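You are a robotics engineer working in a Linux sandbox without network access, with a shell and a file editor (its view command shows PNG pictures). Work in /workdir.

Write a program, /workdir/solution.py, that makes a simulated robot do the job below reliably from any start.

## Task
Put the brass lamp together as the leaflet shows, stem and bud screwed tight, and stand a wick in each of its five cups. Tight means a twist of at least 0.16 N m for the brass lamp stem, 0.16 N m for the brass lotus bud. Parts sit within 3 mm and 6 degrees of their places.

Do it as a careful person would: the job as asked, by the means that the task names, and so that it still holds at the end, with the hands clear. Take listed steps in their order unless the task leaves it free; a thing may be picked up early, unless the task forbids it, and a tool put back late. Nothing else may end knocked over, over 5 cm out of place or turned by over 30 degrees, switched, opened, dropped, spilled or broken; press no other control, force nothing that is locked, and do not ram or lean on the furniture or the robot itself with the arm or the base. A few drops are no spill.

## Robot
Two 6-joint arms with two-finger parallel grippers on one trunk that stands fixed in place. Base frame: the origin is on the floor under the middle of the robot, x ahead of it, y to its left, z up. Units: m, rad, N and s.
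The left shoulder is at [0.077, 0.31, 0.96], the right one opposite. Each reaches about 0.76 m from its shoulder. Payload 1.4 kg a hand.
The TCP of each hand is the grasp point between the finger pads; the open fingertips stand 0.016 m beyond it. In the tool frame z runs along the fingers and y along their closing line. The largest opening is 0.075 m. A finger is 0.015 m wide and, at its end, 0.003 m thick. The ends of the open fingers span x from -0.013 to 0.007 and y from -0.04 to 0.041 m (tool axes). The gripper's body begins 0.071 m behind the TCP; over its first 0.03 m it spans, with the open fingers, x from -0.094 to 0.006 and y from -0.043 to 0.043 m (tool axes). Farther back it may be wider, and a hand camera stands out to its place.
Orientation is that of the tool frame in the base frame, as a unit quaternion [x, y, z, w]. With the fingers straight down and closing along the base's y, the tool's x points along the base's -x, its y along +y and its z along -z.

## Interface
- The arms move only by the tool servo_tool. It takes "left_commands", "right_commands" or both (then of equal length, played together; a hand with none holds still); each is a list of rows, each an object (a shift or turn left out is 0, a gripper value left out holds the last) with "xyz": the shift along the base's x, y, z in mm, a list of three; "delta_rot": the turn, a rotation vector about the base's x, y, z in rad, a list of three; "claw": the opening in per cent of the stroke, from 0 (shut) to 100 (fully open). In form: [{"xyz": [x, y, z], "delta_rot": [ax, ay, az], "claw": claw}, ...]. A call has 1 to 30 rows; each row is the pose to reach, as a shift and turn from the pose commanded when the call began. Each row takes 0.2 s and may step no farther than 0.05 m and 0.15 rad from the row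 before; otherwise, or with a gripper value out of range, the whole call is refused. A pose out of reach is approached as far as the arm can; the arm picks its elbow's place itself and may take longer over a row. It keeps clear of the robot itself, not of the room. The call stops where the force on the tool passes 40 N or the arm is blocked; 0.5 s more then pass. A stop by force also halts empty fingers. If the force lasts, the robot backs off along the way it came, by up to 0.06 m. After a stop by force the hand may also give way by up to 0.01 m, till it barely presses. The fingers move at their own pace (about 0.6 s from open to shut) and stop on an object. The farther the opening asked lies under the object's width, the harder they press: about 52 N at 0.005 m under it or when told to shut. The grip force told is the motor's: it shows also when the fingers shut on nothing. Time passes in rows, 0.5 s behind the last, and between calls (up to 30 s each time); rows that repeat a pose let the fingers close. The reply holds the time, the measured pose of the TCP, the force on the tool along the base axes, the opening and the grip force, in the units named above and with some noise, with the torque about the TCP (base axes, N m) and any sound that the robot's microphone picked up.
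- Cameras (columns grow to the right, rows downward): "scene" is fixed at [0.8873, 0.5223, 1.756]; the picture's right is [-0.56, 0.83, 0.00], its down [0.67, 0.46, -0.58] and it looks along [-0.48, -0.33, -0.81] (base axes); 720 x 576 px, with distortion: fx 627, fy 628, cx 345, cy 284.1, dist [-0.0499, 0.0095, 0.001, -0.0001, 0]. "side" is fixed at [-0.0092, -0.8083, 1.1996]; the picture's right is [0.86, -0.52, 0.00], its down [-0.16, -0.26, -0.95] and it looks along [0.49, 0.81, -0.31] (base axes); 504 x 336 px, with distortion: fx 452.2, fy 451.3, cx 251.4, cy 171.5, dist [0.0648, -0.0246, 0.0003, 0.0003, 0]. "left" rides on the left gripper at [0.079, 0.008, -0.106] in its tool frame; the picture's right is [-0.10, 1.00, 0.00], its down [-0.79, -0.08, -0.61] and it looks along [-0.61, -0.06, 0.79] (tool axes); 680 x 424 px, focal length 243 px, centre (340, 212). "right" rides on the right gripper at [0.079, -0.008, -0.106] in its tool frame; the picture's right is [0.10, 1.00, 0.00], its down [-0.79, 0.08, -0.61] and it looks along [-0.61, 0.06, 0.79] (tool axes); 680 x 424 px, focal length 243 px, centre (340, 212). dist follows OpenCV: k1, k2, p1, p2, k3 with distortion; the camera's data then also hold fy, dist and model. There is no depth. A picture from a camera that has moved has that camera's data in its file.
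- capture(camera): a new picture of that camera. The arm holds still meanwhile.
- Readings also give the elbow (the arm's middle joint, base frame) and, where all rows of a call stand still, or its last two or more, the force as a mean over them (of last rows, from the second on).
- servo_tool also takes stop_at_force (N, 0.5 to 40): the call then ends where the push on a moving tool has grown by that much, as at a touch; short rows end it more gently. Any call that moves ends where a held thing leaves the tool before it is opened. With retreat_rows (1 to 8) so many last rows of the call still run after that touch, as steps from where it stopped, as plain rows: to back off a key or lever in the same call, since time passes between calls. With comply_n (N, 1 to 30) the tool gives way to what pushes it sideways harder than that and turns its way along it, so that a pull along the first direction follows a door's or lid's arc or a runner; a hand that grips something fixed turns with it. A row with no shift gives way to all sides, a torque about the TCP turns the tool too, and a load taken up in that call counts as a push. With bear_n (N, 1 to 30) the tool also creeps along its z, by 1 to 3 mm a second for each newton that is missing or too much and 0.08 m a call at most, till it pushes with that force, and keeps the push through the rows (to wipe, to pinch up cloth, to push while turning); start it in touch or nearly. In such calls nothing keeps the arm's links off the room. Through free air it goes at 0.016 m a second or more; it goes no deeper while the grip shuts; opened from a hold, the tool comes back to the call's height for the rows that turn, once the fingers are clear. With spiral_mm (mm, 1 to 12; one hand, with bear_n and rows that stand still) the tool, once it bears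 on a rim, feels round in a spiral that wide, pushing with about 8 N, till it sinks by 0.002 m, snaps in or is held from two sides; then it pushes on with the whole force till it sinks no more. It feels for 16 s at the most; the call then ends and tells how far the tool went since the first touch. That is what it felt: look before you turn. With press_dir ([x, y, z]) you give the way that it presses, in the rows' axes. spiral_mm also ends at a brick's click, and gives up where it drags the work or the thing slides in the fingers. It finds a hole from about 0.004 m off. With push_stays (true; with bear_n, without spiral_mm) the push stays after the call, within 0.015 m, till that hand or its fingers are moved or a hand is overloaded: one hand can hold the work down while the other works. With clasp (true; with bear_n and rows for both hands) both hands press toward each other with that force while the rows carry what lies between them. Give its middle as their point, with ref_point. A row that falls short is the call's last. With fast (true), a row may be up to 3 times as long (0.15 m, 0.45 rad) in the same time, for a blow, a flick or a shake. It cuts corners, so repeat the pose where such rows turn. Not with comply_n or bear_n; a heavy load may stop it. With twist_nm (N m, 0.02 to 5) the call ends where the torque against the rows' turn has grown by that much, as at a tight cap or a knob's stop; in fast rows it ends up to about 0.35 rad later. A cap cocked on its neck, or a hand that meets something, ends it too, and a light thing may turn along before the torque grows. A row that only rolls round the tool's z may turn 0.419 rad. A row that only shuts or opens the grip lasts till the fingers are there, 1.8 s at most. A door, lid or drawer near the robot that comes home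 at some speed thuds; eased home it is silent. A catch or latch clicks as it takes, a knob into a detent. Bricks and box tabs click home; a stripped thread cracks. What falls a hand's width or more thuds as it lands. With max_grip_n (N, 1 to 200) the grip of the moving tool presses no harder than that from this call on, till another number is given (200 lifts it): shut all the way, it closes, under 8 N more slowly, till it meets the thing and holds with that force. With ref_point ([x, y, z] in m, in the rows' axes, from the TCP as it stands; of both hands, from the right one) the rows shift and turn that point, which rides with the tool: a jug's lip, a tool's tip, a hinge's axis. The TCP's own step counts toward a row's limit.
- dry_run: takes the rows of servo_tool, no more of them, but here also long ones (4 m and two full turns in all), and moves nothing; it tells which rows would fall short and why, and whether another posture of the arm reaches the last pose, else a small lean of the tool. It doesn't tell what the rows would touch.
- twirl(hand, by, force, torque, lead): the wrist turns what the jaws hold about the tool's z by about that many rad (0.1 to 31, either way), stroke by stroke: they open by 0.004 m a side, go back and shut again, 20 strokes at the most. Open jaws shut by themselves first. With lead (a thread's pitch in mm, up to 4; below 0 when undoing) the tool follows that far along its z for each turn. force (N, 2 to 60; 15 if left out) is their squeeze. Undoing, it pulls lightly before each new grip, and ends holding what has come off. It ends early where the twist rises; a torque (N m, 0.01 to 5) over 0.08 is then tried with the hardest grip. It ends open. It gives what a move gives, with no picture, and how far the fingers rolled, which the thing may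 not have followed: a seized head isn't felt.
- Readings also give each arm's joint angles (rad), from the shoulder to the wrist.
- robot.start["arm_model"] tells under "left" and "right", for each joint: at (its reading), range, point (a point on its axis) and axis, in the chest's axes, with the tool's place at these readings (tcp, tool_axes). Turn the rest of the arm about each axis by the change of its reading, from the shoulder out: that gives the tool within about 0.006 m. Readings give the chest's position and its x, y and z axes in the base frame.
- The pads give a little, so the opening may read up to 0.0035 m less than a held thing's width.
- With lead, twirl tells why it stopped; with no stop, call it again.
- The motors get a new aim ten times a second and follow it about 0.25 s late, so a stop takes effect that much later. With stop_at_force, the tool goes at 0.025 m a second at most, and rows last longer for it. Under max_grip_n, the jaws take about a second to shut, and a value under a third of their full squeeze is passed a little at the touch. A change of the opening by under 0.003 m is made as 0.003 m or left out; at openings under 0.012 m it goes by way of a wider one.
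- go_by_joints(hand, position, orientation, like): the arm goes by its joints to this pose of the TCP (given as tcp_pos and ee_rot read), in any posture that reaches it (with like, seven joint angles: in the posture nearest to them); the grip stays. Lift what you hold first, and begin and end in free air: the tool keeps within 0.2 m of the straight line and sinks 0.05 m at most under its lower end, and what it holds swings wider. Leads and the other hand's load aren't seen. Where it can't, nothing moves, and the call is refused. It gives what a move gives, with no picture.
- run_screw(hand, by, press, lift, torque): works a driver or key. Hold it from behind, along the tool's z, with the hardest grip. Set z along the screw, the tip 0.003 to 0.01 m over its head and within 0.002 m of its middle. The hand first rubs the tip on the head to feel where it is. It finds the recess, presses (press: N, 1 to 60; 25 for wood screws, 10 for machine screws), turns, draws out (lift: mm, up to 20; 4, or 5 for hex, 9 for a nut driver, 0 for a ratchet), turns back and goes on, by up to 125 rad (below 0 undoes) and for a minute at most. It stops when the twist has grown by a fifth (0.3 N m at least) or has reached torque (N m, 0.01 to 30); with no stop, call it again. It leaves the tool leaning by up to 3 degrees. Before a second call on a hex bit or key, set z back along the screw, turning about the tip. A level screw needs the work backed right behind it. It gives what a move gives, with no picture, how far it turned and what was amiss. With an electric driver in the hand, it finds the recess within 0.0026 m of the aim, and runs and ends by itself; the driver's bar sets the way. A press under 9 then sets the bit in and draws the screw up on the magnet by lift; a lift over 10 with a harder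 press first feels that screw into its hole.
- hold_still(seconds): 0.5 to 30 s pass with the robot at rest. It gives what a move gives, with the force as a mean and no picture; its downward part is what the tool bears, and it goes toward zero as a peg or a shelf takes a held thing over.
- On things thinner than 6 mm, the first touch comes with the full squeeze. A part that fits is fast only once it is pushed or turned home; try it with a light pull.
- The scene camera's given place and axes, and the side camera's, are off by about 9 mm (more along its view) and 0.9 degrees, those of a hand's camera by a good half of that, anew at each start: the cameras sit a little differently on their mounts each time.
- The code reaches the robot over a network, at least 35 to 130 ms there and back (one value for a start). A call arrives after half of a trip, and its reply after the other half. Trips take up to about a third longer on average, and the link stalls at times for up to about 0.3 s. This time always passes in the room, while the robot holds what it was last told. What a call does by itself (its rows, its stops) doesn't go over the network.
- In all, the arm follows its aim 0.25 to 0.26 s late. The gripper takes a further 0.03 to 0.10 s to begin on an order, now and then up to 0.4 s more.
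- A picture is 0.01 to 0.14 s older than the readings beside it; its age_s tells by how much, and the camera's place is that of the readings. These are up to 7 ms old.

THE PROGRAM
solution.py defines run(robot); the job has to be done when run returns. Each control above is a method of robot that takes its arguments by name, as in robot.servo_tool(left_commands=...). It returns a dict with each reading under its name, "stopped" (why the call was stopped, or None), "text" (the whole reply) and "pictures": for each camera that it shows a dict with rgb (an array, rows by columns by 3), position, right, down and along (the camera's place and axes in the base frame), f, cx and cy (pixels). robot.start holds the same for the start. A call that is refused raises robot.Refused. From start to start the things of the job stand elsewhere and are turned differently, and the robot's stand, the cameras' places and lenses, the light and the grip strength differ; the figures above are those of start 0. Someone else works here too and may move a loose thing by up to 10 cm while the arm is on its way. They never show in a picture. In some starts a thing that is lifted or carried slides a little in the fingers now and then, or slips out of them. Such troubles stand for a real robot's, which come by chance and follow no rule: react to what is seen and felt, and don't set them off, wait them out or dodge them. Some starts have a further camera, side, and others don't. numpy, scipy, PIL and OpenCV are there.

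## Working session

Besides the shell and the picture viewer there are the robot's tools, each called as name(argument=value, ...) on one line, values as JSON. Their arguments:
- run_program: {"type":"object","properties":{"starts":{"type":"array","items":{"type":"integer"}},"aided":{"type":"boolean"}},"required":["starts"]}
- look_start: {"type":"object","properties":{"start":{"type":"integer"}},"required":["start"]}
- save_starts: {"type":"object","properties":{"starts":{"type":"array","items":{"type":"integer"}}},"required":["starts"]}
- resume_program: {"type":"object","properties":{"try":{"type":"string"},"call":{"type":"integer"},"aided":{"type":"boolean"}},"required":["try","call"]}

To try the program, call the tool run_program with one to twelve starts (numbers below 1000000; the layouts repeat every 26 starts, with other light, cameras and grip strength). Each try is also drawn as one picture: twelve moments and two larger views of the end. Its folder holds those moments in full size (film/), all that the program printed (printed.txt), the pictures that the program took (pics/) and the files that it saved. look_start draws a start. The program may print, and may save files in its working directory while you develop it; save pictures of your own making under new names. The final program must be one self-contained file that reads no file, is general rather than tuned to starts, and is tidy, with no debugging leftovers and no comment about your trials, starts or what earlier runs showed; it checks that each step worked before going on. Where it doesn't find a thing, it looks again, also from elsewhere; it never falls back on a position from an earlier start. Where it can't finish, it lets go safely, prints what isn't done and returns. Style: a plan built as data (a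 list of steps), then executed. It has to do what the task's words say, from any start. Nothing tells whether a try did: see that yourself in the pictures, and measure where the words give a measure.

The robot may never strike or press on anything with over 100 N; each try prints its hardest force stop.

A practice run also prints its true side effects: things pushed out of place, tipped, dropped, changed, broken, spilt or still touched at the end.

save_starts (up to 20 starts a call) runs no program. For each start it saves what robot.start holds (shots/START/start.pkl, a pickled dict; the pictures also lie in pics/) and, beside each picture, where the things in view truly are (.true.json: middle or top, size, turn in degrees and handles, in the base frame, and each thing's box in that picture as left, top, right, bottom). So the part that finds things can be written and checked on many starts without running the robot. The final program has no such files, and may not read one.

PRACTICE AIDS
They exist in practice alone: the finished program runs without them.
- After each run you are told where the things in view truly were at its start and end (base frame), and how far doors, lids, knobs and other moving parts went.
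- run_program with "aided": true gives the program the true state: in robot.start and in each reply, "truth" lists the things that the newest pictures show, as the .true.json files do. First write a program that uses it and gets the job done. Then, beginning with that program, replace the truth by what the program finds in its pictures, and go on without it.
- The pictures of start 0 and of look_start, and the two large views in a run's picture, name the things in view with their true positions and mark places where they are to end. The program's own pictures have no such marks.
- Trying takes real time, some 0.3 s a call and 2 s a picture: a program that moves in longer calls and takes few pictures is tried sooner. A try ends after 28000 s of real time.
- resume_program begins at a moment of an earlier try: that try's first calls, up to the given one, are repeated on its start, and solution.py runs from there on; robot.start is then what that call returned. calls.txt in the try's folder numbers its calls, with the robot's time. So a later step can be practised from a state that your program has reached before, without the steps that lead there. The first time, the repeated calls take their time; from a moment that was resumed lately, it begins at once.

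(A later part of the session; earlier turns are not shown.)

```bash
cd /workdir && ls -la . dev dev/src runs | head -120
```

```text
.:
total 88
drwxr-xr-x  8 agent agent  4096 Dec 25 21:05 .
drwxr-xr-x 22 root  root   4096 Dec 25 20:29 ..
drwxr-xr-x  3 agent agent  4096 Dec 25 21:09 dev
-rw-r--r--  1 agent agent 33275 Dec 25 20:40 layouts.txt
drwxr-xr-x  2 agent agent  4096 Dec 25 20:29 pics
drwxr-xr-x 18 agent agent  4096 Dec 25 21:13 runs
drwxr-xr-x 28 agent agent  4096 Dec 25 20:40 shots
-rw-r--r--  1 agent agent 15077 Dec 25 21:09 solution.py
drwxr-xr-x  3 agent agent  4096 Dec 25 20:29 start0
drwxr-xr-x  2 agent agent  4096 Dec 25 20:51 v

dev:
total 504
drwxr-xr-x 3 agent agent   4096 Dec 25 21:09 .
drwxr-xr-x 8 agent agent   4096 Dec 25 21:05 ..
-rw-r--r-- 1 agent agent   2611 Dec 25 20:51 ba.py
-rw-r--r-- 1 agent agent   2959 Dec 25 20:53 ba2.py
-rw-r--r-- 1 agent agent   4276 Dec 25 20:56 ba3.py
-rw-r--r-- 1 agent agent  30122 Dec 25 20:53 ba_004_start15.pkl
-rw-r--r-- 1 agent agent  32938 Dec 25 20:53 ba_004_start4.pkl
-rw-r--r-- 1 agent agent   1725 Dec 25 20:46 base.py
-rw-r--r-- 1 agent agent    548 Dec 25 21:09 build.py
-rw-r--r-- 1 agent agent   2036 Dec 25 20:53 fit.py
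-rw-r--r-- 1 agent agent   2008 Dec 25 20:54 fit2.py
-rw-r--r-- 1 agent agent   1097 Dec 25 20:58 fric.py
-rw-r--r-- 1 agent agent   1342 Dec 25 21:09 harness.py
-rw-r--r-- 1 agent agent   2025 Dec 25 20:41 kin.py
-rw-r--r-- 1 agent agent  12561 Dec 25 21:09 lamp.py
-rw-r--r-- 1 agent agent    555 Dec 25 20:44 mont.py
-rw-r--r-- 1 agent agent 146627 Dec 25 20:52 obs_004_start15.pkl
-rw-r--r-- 1 agent agent 156867 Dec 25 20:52 obs_004_start4.pkl
-rw-r--r-- 1 agent agent  26457 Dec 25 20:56 pba_004_start15.pkl
-rw-r--r-- 1 agent agent  28569 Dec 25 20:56 pba_004_start4.pkl
drwxr-xr-x 2 agent agent   4096 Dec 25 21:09 src
-rw-r--r-- 1 agent agent   1172 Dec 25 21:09 x_survey.py

dev/src:
total 24
drwxr-xr-x 2 agent agent 4096 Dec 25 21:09 .
drwxr-xr-x 3 agent agent 4096 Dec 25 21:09 ..
-rw-r--r-- 1 agent agent 3394 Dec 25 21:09 00_head.py
-rw-r--r-- 1 agent agent 8153 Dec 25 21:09 10_arm.py
-rw-r--r-- 1 agent agent 1014 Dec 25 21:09 20_view.py

runs:
total 72
drwxr-xr-x 18 agent agent 4096 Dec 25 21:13 .
drwxr-xr-x  8 agent agent 4096 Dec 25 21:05 ..
drwxr-xr-x  4 agent agent 4096 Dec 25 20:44 003_start4
drwxr-xr-x  4 agent agent 4096 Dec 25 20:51 004_start15
drwxr-xr-x  4 agent agent 4096 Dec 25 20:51 004_start4
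drwxr-xr-x  4 agent agent 4096 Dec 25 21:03 005_start4
drwxr-xr-x  4 agent agent 4096 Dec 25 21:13 006_start0
drwxr-xr-x  4 agent agent 4096 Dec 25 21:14 006_start1
drwxr-xr-x  4 agent agent 4096 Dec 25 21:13 006_start12
drwxr-xr-x  4 agent agent 4096 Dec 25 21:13 006_start14
drwxr-xr-x  4 agent agent 4096 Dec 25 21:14 006_start17
drwxr-xr-x  4 agent agent 4096 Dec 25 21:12 006_start2
drwxr-xr-x  4 agent agent 4096 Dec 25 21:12 006_start25
drwxr-xr-x  4 agent agent 4096 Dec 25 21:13 006_start3
drwxr-xr-x  4 agent agent 4096 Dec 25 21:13 006_start4
drwxr-xr-x  4 agent agent 4096 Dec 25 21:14 006_start6
drwxr-xr-x  4 agent agent 4096 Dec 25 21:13 006_start7
drwxr-xr-x  4 agent agent 4096 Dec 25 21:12 006_start9
```

```bash
cd /workdir && cat dev/src/00_head.py dev/src/10_arm.py dev/src/20_view.py
```

```text
"""Assemble the five-wick brass lamp: foot, dish, stem, ring, bud and five wicks.

The arms' readings are some millimetres and degrees off, so each hand first calibrates
itself against the counter with its own camera.  Parts are then found by fitting their
outlines in pictures, looked at again before each grip and in the hand before each
placing, and every step is checked.  Poses are 4x4 matrices in the base frame; units are
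m, rad and N.
"""
from dataclasses import dataclass, field

import cv2
import numpy as np
from scipy import linalg, ndimage
from scipy.spatial.transform import Rotation

MM, DEG = 1e-3, np.pi / 180
UP = np.array([0.0, 0.0, 1.0])
TABLE, MAT, BOARD = 0.750, 0.756, 0.764  # heights of the counter, the mat and the parts board


class Trouble(Exception):
    """Something did not work out; the step may be tried afresh."""


def note(*words):
    """Hook for tracing."""


# ---------------------------------------------------------------- geometry

def turn(axis, angle):
    """Pose(s) turned about the x, y or z axis."""
    angle = np.asarray(angle, float)
    i, j = {"x": (1, 2), "y": (2, 0), "z": (0, 1)}[axis]
    pose = np.broadcast_to(np.eye(4), angle.shape + (4, 4)).copy()
    pose[..., i, i] = pose[..., j, j] = np.cos(angle)
    pose[..., j, i], pose[..., i, j] = np.sin(angle), -np.sin(angle)
    return pose


def shift(x=0.0, y=0.0, z=0.0):
    """Pose(s) shifted along the axes."""
    offset = np.stack(np.broadcast_arrays(x, y, z), -1)
    pose = np.broadcast_to(np.eye(4), offset.shape[:-1] + (4, 4)).copy()
    pose[..., :3, 3] = offset
    return pose


def make_pose(position, rotation):
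    pose = np.eye(4)
    pose[:3, :3], pose[:3, 3] = rotation, position
    return pose


def inverse(pose):
    return np.linalg.inv(pose)


def transform(pose, points):
    return points @ np.swapaxes(pose[..., :3, :3], -1, -2) + (pose[..., None, :3, 3] if pose.ndim > 2 else pose[:3, 3])


def nudged(pose, twist):
    """The pose shifted by twist[:3] and turned about its own origin by twist[3:]."""
    return make_pose(pose[:3, 3] + twist[:3], Rotation.from_rotvec(twist[3:]).as_matrix() @ pose[:3, :3])


def twist_between(start, end):
    return np.r_[end[:3, 3] - start[:3, 3], Rotation.from_matrix(end[:3, :3] @ start[:3, :3].T).as_rotvec()]


def straight(start, end, step=25 * MM, turn_step=0.1):
    """Poses along the straight line from start (left out) to end."""
    twist = twist_between(start, end)
    count = int(max(norm(twist[:3]) / step, norm(twist[3:]) / turn_step)) + 1
    return np.array([nudged(start, twist * (i + 1) / count) for i in range(count)])


def norm(vectors):
    return np.linalg.norm(vectors, axis=-1)


def unit(vectors):
    return vectors / np.maximum(norm(vectors), 1e-12)[..., None]


def cross_matrix(vectors):
    return np.cross(np.eye(3), vectors[..., None, :])


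def along(position, axis):
    """A pose at this position whose z runs along the axis."""
    axis = unit(np.asarray(axis, float))
    return shift(*position) @ turn("z", np.arctan2(axis[1], axis[0])) @ turn("y", np.arccos(np.clip(axis[2], -1, 1)))


FINGERS_DOWN = turn("y", np.pi)


def tool_pose(x, y, z, yaw=0.0, pitch=0.0, roll=0.0):
    """Fingers down, leaning by pitch toward the heading yaw, rolled about their own line."""
    return shift(x, y, z) @ turn("z", yaw) @ turn("y", -np.asarray(pitch)) @ FINGERS_DOWN @ turn("z", roll)


# ---------------------------------------------------------------- arms

SHOULDER, UPPER_ARM, FOREARM, WRIST = 0.02, 0.264, (0.245, 0.06), 0.074
TCP_OFFSET = np.array([0.044, 0.0, 0.1663])
ELBOW_BEND = np.arctan2(*FOREARM)
JOINT_ZERO = np.array([0, 0, 1, 1, 1, 0]) * np.pi / 2
JOINT_AXES = [2, 1, 1, 1, 0, 2]
LINK_MASSES = np.array([0.0, 1.2, 1.0, 0.45, 0.4, 0.7])
SAG = np.array([0.0, 0.04, 0.04, 0.33, 0.5, 0.0]) * DEG  # give of each joint per N m
PLAY = np.array([0.15, 0.02, 0.03, 0.03, 0.04, 0.03]) * DEG  # half the backlash
FRICTION_LAG = np.array([4.5, 10.5, 8.0, 8.0, 6.0, 6.0]) * 1e-3  # how far a joint trails its aim
MAX_OPENING = 0.075


class Arm:
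    """One arm: its kinematics, its calibration, and moves given in true poses."""

    def __init__(self, robot, name):
        self.robot, self.name = robot, name
        self.side = 1 if name == "left" else -1
        self.base = np.array([0.06, 0.3 * self.side, 0.96])
        self.signs = np.array([-self.side, 1, 1, 1, self.side, -self.side])
        model = robot.start["arm_model"][name]
        limits = (np.delete(model["range"], 2, 0) - JOINT_ZERO[:, None]) * self.signs[:, None]
        self.low, self.high = limits.min(1), limits.max(1)
        self.low[2] = 0.15 - ELBOW_BEND
        self.offset, self.play, self.motors = np.zeros(6), np.zeros(6), None
        self.take_reading(robot.start)
        self.aim = self.motors.copy()
        camera = robot.start["pictures"][name]
        axes = Rotation.from_matrix(np.array([camera["right"], camera["down"], camera["along"]]).T)
        self.mount = inverse(self.forward(self.motors)) @ make_pose(camera["position"], axes.as_matrix())

    def frames(self, joints):
        """The frames of the six links and of the tool."""
        a = np.moveaxis(joints, -1, 0)
        links = [shift(*self.base) @ turn("z", a[0]), shift(SHOULDER) @ turn("y", a[1]),
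                 shift(z=UPPER_ARM) @ turn("y", a[2]), shift(FOREARM[0], 0, FOREARM[1]) @ turn("y", a[3]),
                 shift(z=-WRIST) @ turn("x", a[4]), FINGERS_DOWN @ turn("z", a[5]), shift(*TCP_OFFSET)]
        for i in range(1, 7):
            links[i] = links[i - 1] @ links[i]
        return links

    def forward(self, joints):
        return self.frames(joints)[-1]

    def backward(self, poses):
        """Joint angles for tool poses, and how far they stay inside their limits (below 0: out of reach)."""
        wrist = poses[..., :3, 3] - poses[..., :3, :3] @ TCP_OFFSET - self.base
        heading = np.arctan2(wrist[..., 1], wrist[..., 0])
        rest = turn("z", -heading) @ poses
        pitch = np.arctan2(-rest[..., 0, 2], -rest[..., 2, 2])
        out = norm(wrist[..., :2]) - SHOULDER + WRIST * np.sin(pitch)
        rise = wrist[..., 2] + WRIST * np.cos(pitch)
        forearm = np.hypot(*FOREARM)
        cosine = (out ** 2 + rise ** 2 - UPPER_ARM ** 2 - forearm ** 2) / (2 * UPPER_ARM * forearm)
        bend = np.arccos(np.clip(cosine, -1, 1))
        shoulder = np.arctan2(out, rise) - np.arctan2(forearm * np.sin(bend), UPPER_ARM + forearm * np.cos(bend))
        elbow = bend - ELBOW_BEND
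        joints = np.stack([heading, shoulder, elbow, pitch - shoulder - elbow,
                           np.arcsin(np.clip(rest[..., 1, 2], -1, 1)),
                           np.arctan2(rest[..., 1, 0], rest[..., 1, 1])], -1)
        slack = np.minimum(joints - self.offset - self.low, self.high - joints + self.offset).min(-1)
        return joints, slack

    def jacobian(self, joints, point=None):
        """Shift of a point on the hand (the TCP if none is given) and turn of the hand, per joint."""
        frames = self.frames(joints)
        point = frames[-1][:3, 3] if point is None else point
        axes = np.array([frame[:3, k] for frame, k in zip(frames, JOINT_AXES)])
        pivots = np.array([frame[:3, 3] for frame in frames[:6]])
        return np.vstack([np.cross(axes, point - pivots).T, axes.T])

    def sag(self, joints):
        frames = self.frames(joints)
        pivots = np.array([frame[:3, 3] for frame in frames[:6]])
        centres = [pivots[0], pivots[1:3].mean(0), pivots[2:4].mean(0), pivots[4], pivots[4] + 0.035 * frames[5][:3, 2],
                   transform(frames[6], np.array([-0.04, 0, -0.09]))]
        weights = -9.8 * LINK_MASSES[:, None] * UP
        return SAG * [np.cross(centres[j:] - pivots[j], weights[j:]).sum(0) @ frames[j][:3, JOINT_AXES[j]]
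                      for j in range(6)]

    def take_reading(self, reply):
        motors = (np.delete(reply[self.name + "_joint angles"], 2) - JOINT_ZERO) * self.signs
        slope = self.jacobian(motors)[:3]
        miss = reply[self.name + "_tcp_pos"] - self.forward(motors)[:3, 3]
        motors += slope.T @ np.linalg.solve(slope @ slope.T + 0.01 * np.eye(3), miss)
        if self.motors is not None:
            self.pass_through(motors)
        self.motors = motors
        self.width = reply[self.name + "_grip_width"]
        self.force = np.array(reply[self.name + "_ft_force"])
        self.moment = np.array(reply[self.name + "_moment"])

    def pass_through(self, motors):
        """Follow the backlash while the motors go to these angles."""
        self.play = np.clip(self.play - (motors - self.motors), -PLAY, PLAY)
        self.motors = motors

    @property
    def joints(self):
        return self.motors + self.offset + self.sag(self.motors) + self.play

    @property
    def pose(self):
        return self.forward(self.joints)

    def send(self, aims, opening=None, **options):
        """Play joint aims as servo rows; gives the reason if the call was stopped."""
        for first in range(0, len(aims), 30):
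            batch = np.array(aims[first:first + 30])
            start = self.forward(self.aim)
            rows = []
            for pose in self.forward(batch):
                twist = twist_between(start, pose)
                rows.append({"xyz": (twist[:3] / MM).tolist(), "delta_rot": twist[3:].tolist()})
                if opening is not None:
                    rows[-1]["claw"] = float(np.clip(100 * opening / MAX_OPENING, 0, 100))
            reply = self.robot.servo_tool(**{self.name + "_commands": rows}, **options)
            for aim in batch[:-1]:
                if not reply["stopped"]:
                    self.pass_through(np.clip(self.motors, aim - FRICTION_LAG, aim + FRICTION_LAG))
            self.aim = batch[-1]
            self.take_reading(reply)
            self.reply = reply
            if reply["stopped"]:
                self.aim = self.motors.copy()
                return reply["stopped"]
        return None

    def aims_for(self, path):
        """Motor aims that take the links through these true joint angles in spite of friction and play."""
        aims, before = [], self.joints
        for joints in path:
            way = np.clip((joints - before) / 1.5e-3, -1, 1)
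            aims.append(joints - self.offset - self.sag(joints) + way * (FRICTION_LAG + PLAY) - (1 - abs(way)) * self.play)
            before = joints
        return aims

    def follow(self, poses, opening=None, **options):
        path, slack = self.backward(np.asarray(poses))
        if slack.min() < -0.02:
            raise Trouble("a pose is out of reach")
        aims = self.aims_for(path)
        return self.send(aims + aims[-1:], opening, **options)

    def settle(self, pose, tolerance=0.6 * MM, tries=6):
        """Creep onto the pose, joint by joint, till the TCP is within the tolerance."""
        goal, _ = self.backward(pose)
        pushed = np.zeros(6)
        for _ in range(tries):
            miss = twist_between(self.pose, pose)
            if norm(miss[:3]) < tolerance and norm(miss[3:]) < 12 * tolerance:
                break
            error = goal - self.joints
            way = np.sign(error) * (abs(error) > 0.9e-3)
            fresh = self.motors + way * (abs(error) + PLAY + 0.8 * FRICTION_LAG) + abs(way) * self.play
            self.send([np.where(way * pushed > 0, self.aim + error, fresh)] * 2)
            pushed = way

    def look(self):
        rgb = self.robot.capture(camera=self.name)["pictures"][self.name]
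        return View(self, rgb)


# ---------------------------------------------------------------- pictures and calibration

class View:
    """A hand camera's picture together with the state of the arm that took it."""

    def __init__(self, arm, picture):
        self.arm, self.rgb, self.width = arm, np.asarray(picture["rgb"]), arm.width
        self.lens = np.array([[picture["f"], 0, picture["cx"] - 0.5], [0, picture["f"], picture["cy"] - 0.5], [0, 0, 1]])
        self.reading = arm.joints - arm.offset
        self.tweak = np.zeros(6)

    @property
    def joints(self):
        return self.reading + self.arm.offset + self.tweak

    @property
    def tool(self):
        return self.arm.forward(self.joints)

    @property
    def camera(self):
        return self.tool @ self.arm.mount

    def project(self, points):
        """Pixels and depths of points in the base frame."""
        local = transform(inverse(self.camera), points) @ self.lens.T
        return local[..., :2] / np.maximum(local[..., 2:], 0.005), local[..., 2]
```

```bash
cd /workdir && cat dev/build.py dev/harness.py dev/x_survey.py dev/ba3.py dev/mont.py; cat layouts.txt | head -70
```

```text
import sys,glob,base64,pickle,zlib
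# build.py [harness.py] [state.pkl]  -> solution.py
src=''.join(open(f).read() for f in sorted(glob.glob('/workdir/dev/src/*.py')))
open('/workdir/dev/lamp.py','w').write(src)
if len(sys.argv)>1 and sys.argv[1]!='lib':
    src+='\n'+open('/workdir/dev/harness.py').read()
    if len(sys.argv)>2: src+='\nSTATE=%r\n'%base64.b85encode(zlib.compress(open(sys.argv[2],'rb').read())).decode()
    src+='\n'+open(sys.argv[1]).read()
if len(sys.argv)<2 or sys.argv[1]!='lib': open('/workdir/solution.py','w').write(src)
import pickle,base64,zlib,traceback,time as _time
np.set_printoptions(precision=4,suppress=True,linewidth=220)
_OUT=open('out.txt','w'); _VIEWS=[]; _CALLS=[]
def note(*w):
    print('[%d]'%len(_CALLS),*w,file=_OUT); _OUT.flush()
_vi=View.__init__
def _vinit(s,arm,pic):
    _vi(s,arm,pic); s.id=len(_VIEWS)
    _VIEWS.append(dict(hand=arm.name,pic={k:pic[k] for k in('f','cx','cy')},png=cv2.imencode('.png',np.asarray(pic['rgb']))[1],reading=s.reading.copy(),width=s.width,offset=arm.offset.copy(),mount=arm.mount.copy(),call=len(_CALLS)))
View.__init__=_vinit
class Spy:
    def __init__(s,r): s.r=r; s.start=r.start; s.Refused=r.Refused; s.truth=r.start.get('truth')
    def __getattr__(s,n):
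        def f(**k):
            o=getattr(s.r,n)(**k)
            if o.get('truth'): s.truth=o['truth']
            _CALLS.append((n,k,{a:b for a,b in o.items() if a!='pictures'}))
            return o
        return f
def dump(robot):
    pickle.dump(dict(views=_VIEWS,calls=_CALLS,start={k:v for k,v in robot.start.items() if k!='pictures'},cams={h:{k:v for k,v in p.items() if k!='rgb'} for h,p in robot.start.get('pictures',{}).items()}),open('log.pkl','wb'))
def guarded(fn):
    def run(robot):
        r=Spy(robot)
        try: fn(r)
        except BaseException: note(traceback.format_exc()); raise
        finally: dump(r)
    return run
SURVEY = {  # x, y, z, heading, lean, roll
    "right": [(0.33, -0.47, 0.97, -0.5, 0.35, 0.0), (0.37, -0.45, 0.88, 0.2, 0.25, 0.0), (0.28, -0.30, 1.04, 0.0, 0.6, 0.0),
              (0.40, -0.30, 0.96, 0.0, 0.1, 1.2), (0.51, -0.27, 0.97, -0.2, 0.45, 0.0), (0.43, -0.15, 1.0, 1.1, 0.5, 0.0),
              (0.27, -0.15, 0.95, 0.3, 0.05, 0.0), (0.38, -0.08, 0.96, 0.6, 0.15, -1.1), (0.42, 0.0, 1.0, 0.0, 0.55, 0.0),
              (0.35, 0.06, 0.97, 0.8, 0.3, 0.0)],
    "left": [(0.27, 0.28, 1.06, -0.1, 0.6, 0.0), (0.42, 0.2, 1.06, -0.2, 0.5, 0.0), (0.30, 0.10, 0.96, -0.6, 0.1, 0.0),
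             (0.38, 0.06, 0.96, -0.6, 0.15, 1.1), (0.45, 0.05, 1.0, 0.1, 0.5, 0.0), (0.38, -0.03, 0.98, -1.3, 0.45, 0.0),
             (0.33, -0.04, 0.95, -0.8, 0.15, -0.9)]}
def main(robot):
    arms={h:Arm(robot,h) for h in('left','right')}
    park=lambda a:a.follow(straight(a.pose,tool_pose(.22,.36*a.side,1.0,0,.1),.04,.13))
    park(arms['right'])
    for h in('left','right'):
        a=arms[h]
        for s in SURVEY[h]:
            T=tool_pose(*s);a.follow(straight(a.pose,T,.04,.12));a.look()
            note(h,twist_between(a.pose,T)*1000)
        park(a)
run=guarded(main)
from ba2 import *
def prep(L,V):
    K={h:Kin(L[0][2]['arm_model'][h]) for h in('left','right')}
    for i,v in enumerate(V):
        v['fk']=K[v['h']].fk(v['q'],True)
        p,Rt,P,A=v['fk']
        pts=[(1,.5*(P[1]+P[2]),1.2),(2,.5*(P[2]+P[3]),1.0),(3,P[4],.45),(4,P[5],.4),(5,p+Rt@[-.04,0,-.09],.7)]
        v['tau']=np.array([sum(np.cross(c-P[j],[0,0,-9.8*m])@A[j] for l,c,m in pts if l>=j) for j in range(6)])
        v['dir']=np.sign(v['q']-V[i-1]['q'])*(V[i-1]['h']==v['h'])
def pred(v,dq,mt):
    p,Rt,P,A=v['fk']
    Rm=np.eye(3);t=np.zeros(3)
    for j in range(6):
        Ri=Rot.from_rotvec(A[j]*dq[j]).as_matrix();t=t+Rm@(P[j]-Ri@P[j]);Rm=Rm@Ri
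    return Rm@(v['c']+Rt@mt[:3])+t, Rm@Rot.from_rotvec(Rt@mt[3:]).as_matrix()@v['R']
NP=24
def pba(V,obs,sig,sv,f=243.1):
    pi=obs[:,0].astype(int);vi=obs[:,1].astype(int);uv=obs[:,2:]
    C=np.array([v['c'] for v in V]);R=np.array([v['R'] for v in V])
    n=pi.max()+1;m=len(V);N=2*NP+6*m
    d=np.einsum('nij,nj->ni',R[vi],np.c_[(uv-[340,212])/f,np.ones(len(uv))]);d/=np.linalg.norm(d,axis=1)[:,None]
    A=np.zeros((n,3,3));b=np.zeros((n,3));P=np.eye(3)-d[:,:,None]*d[:,None,:]
    np.add.at(A,pi,P);np.add.at(b,pi,np.einsum('nij,nj->ni',P,C[vi]))
    g=np.zeros((n,3));np.add.at(g,pi,C[vi]+d*.4);g/=np.bincount(pi)[:,None]
    X=np.linalg.solve(A+.01*np.eye(3),(b+.01*g)[...,None])[...,0]
    x=np.zeros(N);pw=1/np.r_[sig,sig,np.tile(sv,m)]**2
    for it in range(50):
        D=np.zeros((m,6,N))
        for i,v in enumerate(V):
            o=0 if v['h']=='left' else NP;y=x[o:o+NP];k=2*NP+6*i
            C[i],R[i]=pred(v,y[:6]+y[12:18]*v['tau']+y[18:24]*v['dir']+x[k:k+6],y[6:12])
            p,Rt,P,A=v['fk'];Jq=np.vstack([np.cross(A,C[i]-P).T,A.T])
            D[i,:,o:o+6]=Jq;D[i,:3,o+6:o+9]=Rt;D[i,3:,o+9:o+12]=Rt;D[i,:,o+12:o+18]=Jq*v['tau'];D[i,:,o+18:o+24]=Jq*v['dir'];D[i,:,k:k+6]=Jq
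        sc=max(.5,20*.8**it)
        Y=np.einsum('nji,nj->ni',R[vi],X[pi]-C[vi]);z=np.maximum(Y[:,2],.03);xy=Y[:,:2]/z[:,None]
        r=xy*f+[340,212]-uv
        w=1/(1+(r**2).sum(1)/sc**2)/.3**2*(Y[:,2]>.03)
        Jp=np.zeros((len(r),2,3));Jp[:,0,0]=Jp[:,1,1]=f/z;Jp[:,:,2]=-xy*(f/z)[:,None]
        JX=Jp@R[vi].transpose(0,2,1)
        Jc=np.concatenate([-JX,JX@skew(X[pi]-C[vi])],2)
        Hx=np.zeros((n,3,3));np.add.at(Hx,pi,JX.transpose(0,2,1)@JX*w[:,None,None]);Hx+=np.eye(3)*10
        gx=np.zeros((n,3));np.add.at(gx,pi,np.einsum('nij,ni->nj',JX,r*w[:,None]))
        W=np.zeros((n,3,m,6));W[pi,:,vi]=JX.transpose(0,2,1)@Jc*w[:,None,None];W=W.reshape(n,3,-1)
        Hc=np.zeros((m,6,6));np.add.at(Hc,vi,Jc.transpose(0,2,1)@Jc*w[:,None,None])
        gc=np.zeros((m,6));np.add.at(gc,vi,np.einsum('nij,ni->nj',Jc,r*w[:,None]))
        from scipy.linalg import block_diag
        Hi=np.linalg.inv(Hx);HW=Hi@W
        S=block_diag(*Hc)-W.reshape(-1,6*m).T@HW.reshape(-1,6*m);gs=gc.ravel()-np.einsum('nij,ni->j',HW,gx)
        D=D.reshape(6*m,N);HH=D.T@S@D+np.diag(pw)
        dx=-np.linalg.solve(HH,D.T@gs+pw*x);x+=dx
        X-=np.einsum('nij,nj->ni',Hi,gx)+HW@(D@dx)
    e=np.linalg.norm(r,axis=1)
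    print('median px',np.median(e),'inl',(e<1).mean())
    return x,C,R,X,np.bincount(vi,e<1,minlength=m),np.bincount(pi,e<1),np.sqrt(np.diag(np.linalg.inv(HH)))
if __name__=='__main__':
    run=sys.argv[1];L,V=load(run);obs=pickle.load(open(f'dev/obs_{run}.pkl','rb'));prep(L,V)
    rad=np.radians
    sig=np.r_[[rad(2)]*6,[.004]*3,[rad(.4)]*3,rad([.01,.1,.1,.5,.5,.5]),[rad(.2)]*6]
    x,C,R,X,ni,npi,sd=pba(V,obs,sig,[rad(.1)]*6)
    for y in(x[:NP],x[NP:2*NP],sd[:NP]): print('  dq',np.degrees(y[:6]),'mount',y[6:9]*1000,np.degrees(y[9:12]),'\n     comp',np.degrees(y[12:18]),'back',np.degrees(y[18:24]))
    rv=np.degrees(x[2*NP:].reshape(-1,6));print('view resid',rv[ni>40].std(0),np.abs(rv[ni>40]).max(0))
    for nm,z0 in(('table',.75),('floor',0)):
        s=(npi>=4)&(np.abs(X[:,2]-z0)<(.02 if z0 else .1))&((X[:,1]>.1)|(X[:,1]<-.26)|(z0==0))&(X[:,0]<(.55 if run.endswith('4') else .6))
        if s.sum()<5: continue
        f=least_squares(lambda a:(a[0]+a[1]*(X[s,0]-.4)+a[2]*X[s,1]-X[s,2]),[z0,0,0],loss='cauchy',f_scale=.001)
        print(nm,s.sum(),'z mm',f.x[0]*1000,'tilt deg',np.degrees(f.x[1:]),np.median(np.abs(f.fun))*1000)
    pickle.dump((x,C,R,X),open(f'dev/pba_{run}.pkl','wb'))
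import sys,cv2,numpy as np
# mont.py out cols scale files...
out,cols,sc=sys.argv[1],int(sys.argv[2]),float(sys.argv[3])
ims=[]
for f in sys.argv[4:]:
    im=cv2.imread(f)
    if 'left' in f or 'right' in f: im=im[::-1,::-1]
    im=cv2.resize(im,(int(680*sc),int(424*sc)),interpolation=cv2.INTER_CUBIC if sc>1 else cv2.INTER_AREA)
    cv2.putText(im,f.split('/')[-1][:-4],(5,18),0,.6,(0,0,255),2); ims.append(im)
while len(ims)%cols: ims.append(np.zeros_like(ims[0]))
cv2.imwrite(out,np.vstack([np.hstack(ims[i:i+cols]) for i in range(0,len(ims),cols)]))
== 0 [0.8873, 0.5223, 1.756] True
   brass drip dish        (0.595, -0.01, 0.771) [0.12, 0.12, 0.014] -90.0 0 [0.764, 0.778]
   brass lamp foot        (0.552, 0.174, 0.784) [0.116, 0.116, 0.068] -66.0 0 [0.75, 0.818]
   brass lamp stem        (0.625, -0.21, 0.827) [0.027, 0.027, 0.127] -90.0 0 [0.764, 0.891]
   brass lotus bud        (0.47, -0.123, 0.777) [0.027, 0.027, 0.053] -165.0 90 [0.761, 0.793]
   cotton wick            (0.428, -0.196, 0.766) [0.015, 0.015, 0.031] -43.0 0 [0.75, 0.781]
   cotton wick            (0.455, -0.261, 0.766) [0.015, 0.015, 0.031] -61.0 0 [0.75, 0.781]
   cotton wick            (0.456, 0.032, 0.779) [0.015, 0.015, 0.031] 176.0 0 [0.764, 0.795]
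   cotton wick            (0.501, 0.054, 0.779) [0.015, 0.015, 0.031] 169.0 0 [0.764, 0.795]
   cotton wick            (0.551, -0.237, 0.779) [0.015, 0.015, 0.031] -89.0 0 [0.764, 0.795]
   five-cup lamp ring     (0.555, -0.13, 0.772) [0.114, 0.111, 0.016] -90.0 0 [0.764, 0.78]
   lamp leaflet           (0.549, 0.515, 0.883) [0.42, 0.193, 0.265] -85.0 0 [0.75, 1.015]
   sponge                 (0.5, -0.59, 0.766) None None None None
== 1 [0.8085, 0.7877, 1.5723] True
   brass drip dish        (0.445, 0.04, 0.771) [0.12, 0.12, 0.014] -90.0 0 [0.764, 0.778]
   brass lamp foot        (0.459, 0.229, 0.784) [0.116, 0.116, 0.068] -135.0 0 [0.75, 0.818]
   brass lamp stem        (0.475, -0.16, 0.827) [0.027, 0.027, 0.127] -90.0 0 [0.764, 0.891]
   brass lotus bud        (0.496, -0.1, 0.777) [0.027, 0.027, 0.053] -88.0 90 [0.761, 0.793]
   carousel switch        (0.624, -0.379, 0.802) None None None None
   cotton wick            (0.276, -0.171, 0.766) [0.015, 0.015, 0.031] 171.0 0 [0.75, 0.781]
   cotton wick            (0.291, 0.124, 0.766) [0.015, 0.015, 0.031] 138.0 0 [0.75, 0.781]
   cotton wick            (0.338, 0.105, 0.779) [0.015, 0.015, 0.031] 17.0 0 [0.764, 0.795]
   cotton wick            (0.362, -0.001, 0.779) [0.015, 0.015, 0.031] 75.0 0 [0.764, 0.795]
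   cotton wick            (0.401, -0.219, 0.756) [0.015, 0.015, 0.031] 12.0 94 [0.746, 0.767]
   five-cup lamp ring     (0.406, -0.08, 0.772) [0.114, 0.111, 0.016] -90.0 0 [0.764, 0.78]
   lamp parts board       (0.405, -0.045, 0.762) [0.31, 0.23, 0.025] -90.0 0 [0.75, 0.775]
   lights switch          (0.625, -0.426, 0.802) None None None None
   speed dial             (0.625, -0.493, 0.813) None None None None
   sponge                 (0.35, -0.54, 0.766) None None None None
   yellow sari doll       (0.642, 0.101, 0.841) [0.085, 0.075, 0.17] 90.0 0 [0.756, 0.926]
== 2 [0.8728, -0.5902, 1.4981] True
   brass drip dish        (0.474, 0.059, 0.771) [0.12, 0.12, 0.014] 9.0 0 [0.764, 0.778]
   brass lamp foot        (0.429, 0.253, 0.784) [0.116, 0.116, 0.068] -159.0 0 [0.75, 0.818]
   brass lamp stem        (0.475, -0.16, 0.827) [0.027, 0.027, 0.127] -90.0 0 [0.764, 0.891]
   brass lotus bud        (0.542, -0.12, 0.769) [0.027, 0.027, 0.053] -10.0 96 [0.748, 0.789]
   carousel switch        (0.624, -0.379, 0.802) None None None None
   cotton wick            (0.335, 0.121, 0.766) [0.015, 0.015, 0.031] -48.0 0 [0.75, 0.781]
   cotton wick            (0.35, -0.209, 0.766) [0.015, 0.015, 0.031] -38.0 0 [0.75, 0.781]
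   cotton wick            (0.376, 0.066, 0.779) [0.015, 0.015, 0.031] 57.0 0 [0.764, 0.795]
   cotton wick            (0.383, -0.227, 0.756) [0.015, 0.015, 0.031] 156.0 99 [0.744, 0.768]
   cotton wick            (0.438, -0.161, 0.779) [0.015, 0.015, 0.031] -15.0 0 [0.764, 0.795]
   five-cup lamp ring     (0.406, -0.08, 0.772) [0.114, 0.111, 0.016] -90.0 0 [0.764, 0.78]
   lamp parts board       (0.405, -0.045, 0.762) [0.31, 0.23, 0.025] -90.0 0 [0.75, 0.775]
   lights switch          (0.625, -0.426, 0.802) None None None None
   speed dial             (0.625, -0.493, 0.813) None None None None
   sponge                 (0.35, -0.54, 0.766) None None None None
   yellow sari doll       (0.642, 0.101, 0.841) [0.085, 0.075, 0.17] 90.0 0 [0.756, 0.926]
== 3 [1.0056, 0.7029, 1.4388] True
   brass drip dish        (0.491, -0.112, 0.771) [0.12, 0.12, 0.014] -91.0 0 [0.764, 0.778]
   brass lamp foot        (0.436, 0.069, 0.784) [0.116, 0.116, 0.068] -51.0 0 [0.75, 0.818]
   brass lamp stem        (0.518, -0.313, 0.827) [0.027, 0.027, 0.127] -91.0 0 [0.764, 0.891]
   brass lotus bud        (0.576, -0.293, 0.765) [0.027, 0.027, 0.053] -53.0 112 [0.738, 0.791]
   cotton wick            (0.311, -0.112, 0.757) [0.015, 0.015, 0.031] 90.0 91 [0.746, 0.768]
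   cotton wick            (0.365, -0.244, 0.779) [0.015, 0.015, 0.031] -140.0 0 [0.764, 0.795]
   cotton wick            (0.39, -0.15, 0.779) [0.015, 0.015, 0.031] 149.0 0 [0.764, 0.795]
   cotton wick            (0.403, -0.102, 0.779) [0.015, 0.015, 0.031] -156.0 0 [0.764, 0.795]
   cotton wick            (0.572, -0.228, 0.766) [0.015, 0.015, 0.031] -173.0 0 [0.75, 0.781]
   five-cup lamp ring     (0.45, -0.232, 0.772) [0.114, 0.111, 0.016] -91.0 0 [0.764, 0.78]
   lamp leaflet           (0.429, 0.401, 0.883) [0.42, 0.193, 0.265] -92.0 0 [0.75, 1.015]
   lamp parts board       (0.45, -0.197, 0.762) [0.31, 0.23, 0.025] -91.0 0 [0.75, 0.775]
   small potted plant     (0.673, -0.264, 0.825) [0.225, 0.105, 0.138] -90.0 0 [0.756, 0.894]
   swing switch           (0.674, -0.435, 0.802) None None None None
   umbrella switch        (0.674, -0.482, 0.802) None None None None
== 4 [-0.0812, 0.8986, 1.4848] True
   brass drip dish        (0.49, 0.0, 0.771) [0.12, 0.12, 0.014] -93.0 0 [0.764, 0.778]
   brass lamp foot        (0.422, 0.216, 0.784) [0.116, 0.116, 0.068] 169.0 0 [0.75, 0.818]
   brass lamp stem        (0.509, -0.202, 0.827) [0.027, 0.027, 0.127] -93.0 0 [0.764, 0.891]
   brass lotus bud        (0.568, -0.18, 0.763) [0.027, 0.027, 0.053] 10.0 90 [0.747, 0.779]
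   cotton wick            (0.309, 0.003, 0.757) [0.015, 0.015, 0.031] 85.0 91 [0.746, 0.768]
   cotton wick            (0.34, -0.241, 0.766) [0.015, 0.015, 0.031] 40.0 0 [0.75, 0.781]
```

```bash
cd /workdir && ls runs/006_start4 runs/006_start4/pics runs/003_start4/pics v; python3 dev/mont.py v/m.png 3 0.75 $(ls runs/006_start4/pics/*_{left,right}.png | sort | tail -n +3 | head -18); grep -A14 '== 4 ' layouts.txt
```

```text
runs/003_start4/pics:
000_left.json
000_left.png
000_right.json
000_right.png
000_scene.json
000_scene.png
000_side.json
000_side.png
003_left.json
003_left.png
007_left.json
007_left.png
010_left.json
010_left.png
016_right.json
016_right.png
020_right.json
020_right.png
023_right.json
023_right.png
027_right.json
027_right.png
032_right.json
032_right.png

runs/006_start4:
calls.txt
film
film.png
log.pkl
out.txt
pics
printed.txt
solution.py

runs/006_start4/pics:
000_left.json
000_left.png
000_right.json
000_right.png
000_scene.json
000_scene.png
000_side.json
000_side.png
003_left.json
003_left.png
006_left.json
006_left.png
008_left.json
008_left.png
011_left.json
011_left.png
013_left.json
013_left.png
016_left.json
016_left.png
018_left.json
018_left.png
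022_right.json
022_right.png
024_right.json
024_right.png
027_right.json
027_right.png
029_right.json
029_right.png
032_right.json
032_right.png
034_right.json
034_right.png
037_right.json
037_right.png
039_right.json
039_right.png
042_right.json
042_right.png
044_right.json
044_right.png

v:
a.png
mask.png
scenes0.png
scenes1.png
scenes2.png
scenes3.png
scenes4.png
== 4 [-0.0812, 0.8986, 1.4848] True
   brass drip dish        (0.49, 0.0, 0.771) [0.12, 0.12, 0.014] -93.0 0 [0.764, 0.778]
   brass lamp foot        (0.422, 0.216, 0.784) [0.116, 0.116, 0.068] 169.0 0 [0.75, 0.818]
   brass lamp stem        (0.509, -0.202, 0.827) [0.027, 0.027, 0.127] -93.0 0 [0.764, 0.891]
   brass lotus bud        (0.568, -0.18, 0.763) [0.027, 0.027, 0.053] 10.0 90 [0.747, 0.779]
   cotton wick            (0.309, 0.003, 0.757) [0.015, 0.015, 0.031] 85.0 91 [0.746, 0.768]
   cotton wick            (0.34, -0.241, 0.766) [0.015, 0.015, 0.031] 40.0 0 [0.75, 0.781]
   cotton wick            (0.34, -0.132, 0.779) [0.015, 0.015, 0.031] -79.0 0 [0.764, 0.795]
   cotton wick            (0.399, 0.025, 0.779) [0.015, 0.015, 0.031] -59.0 0 [0.764, 0.795]
   cotton wick            (0.433, -0.262, 0.757) [0.015, 0.015, 0.031] 177.0 91 [0.747, 0.766]
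   five-cup lamp ring     (0.444, -0.118, 0.772) [0.114, 0.111, 0.016] -93.0 0 [0.764, 0.78]
   lamp parts board       (0.446, -0.083, 0.762) [0.31, 0.23, 0.025] -93.0 0 [0.75, 0.775]
   sponge                 (0.4, -0.59, 0.766) None None None None
== 5 [0.9064, 1.0254, 1.5002] True
   brass drip dish        (0.462, 0.134, 0.771) [0.12, 0.12, 0.014] 102.0 0 [0.764, 0.778]
```

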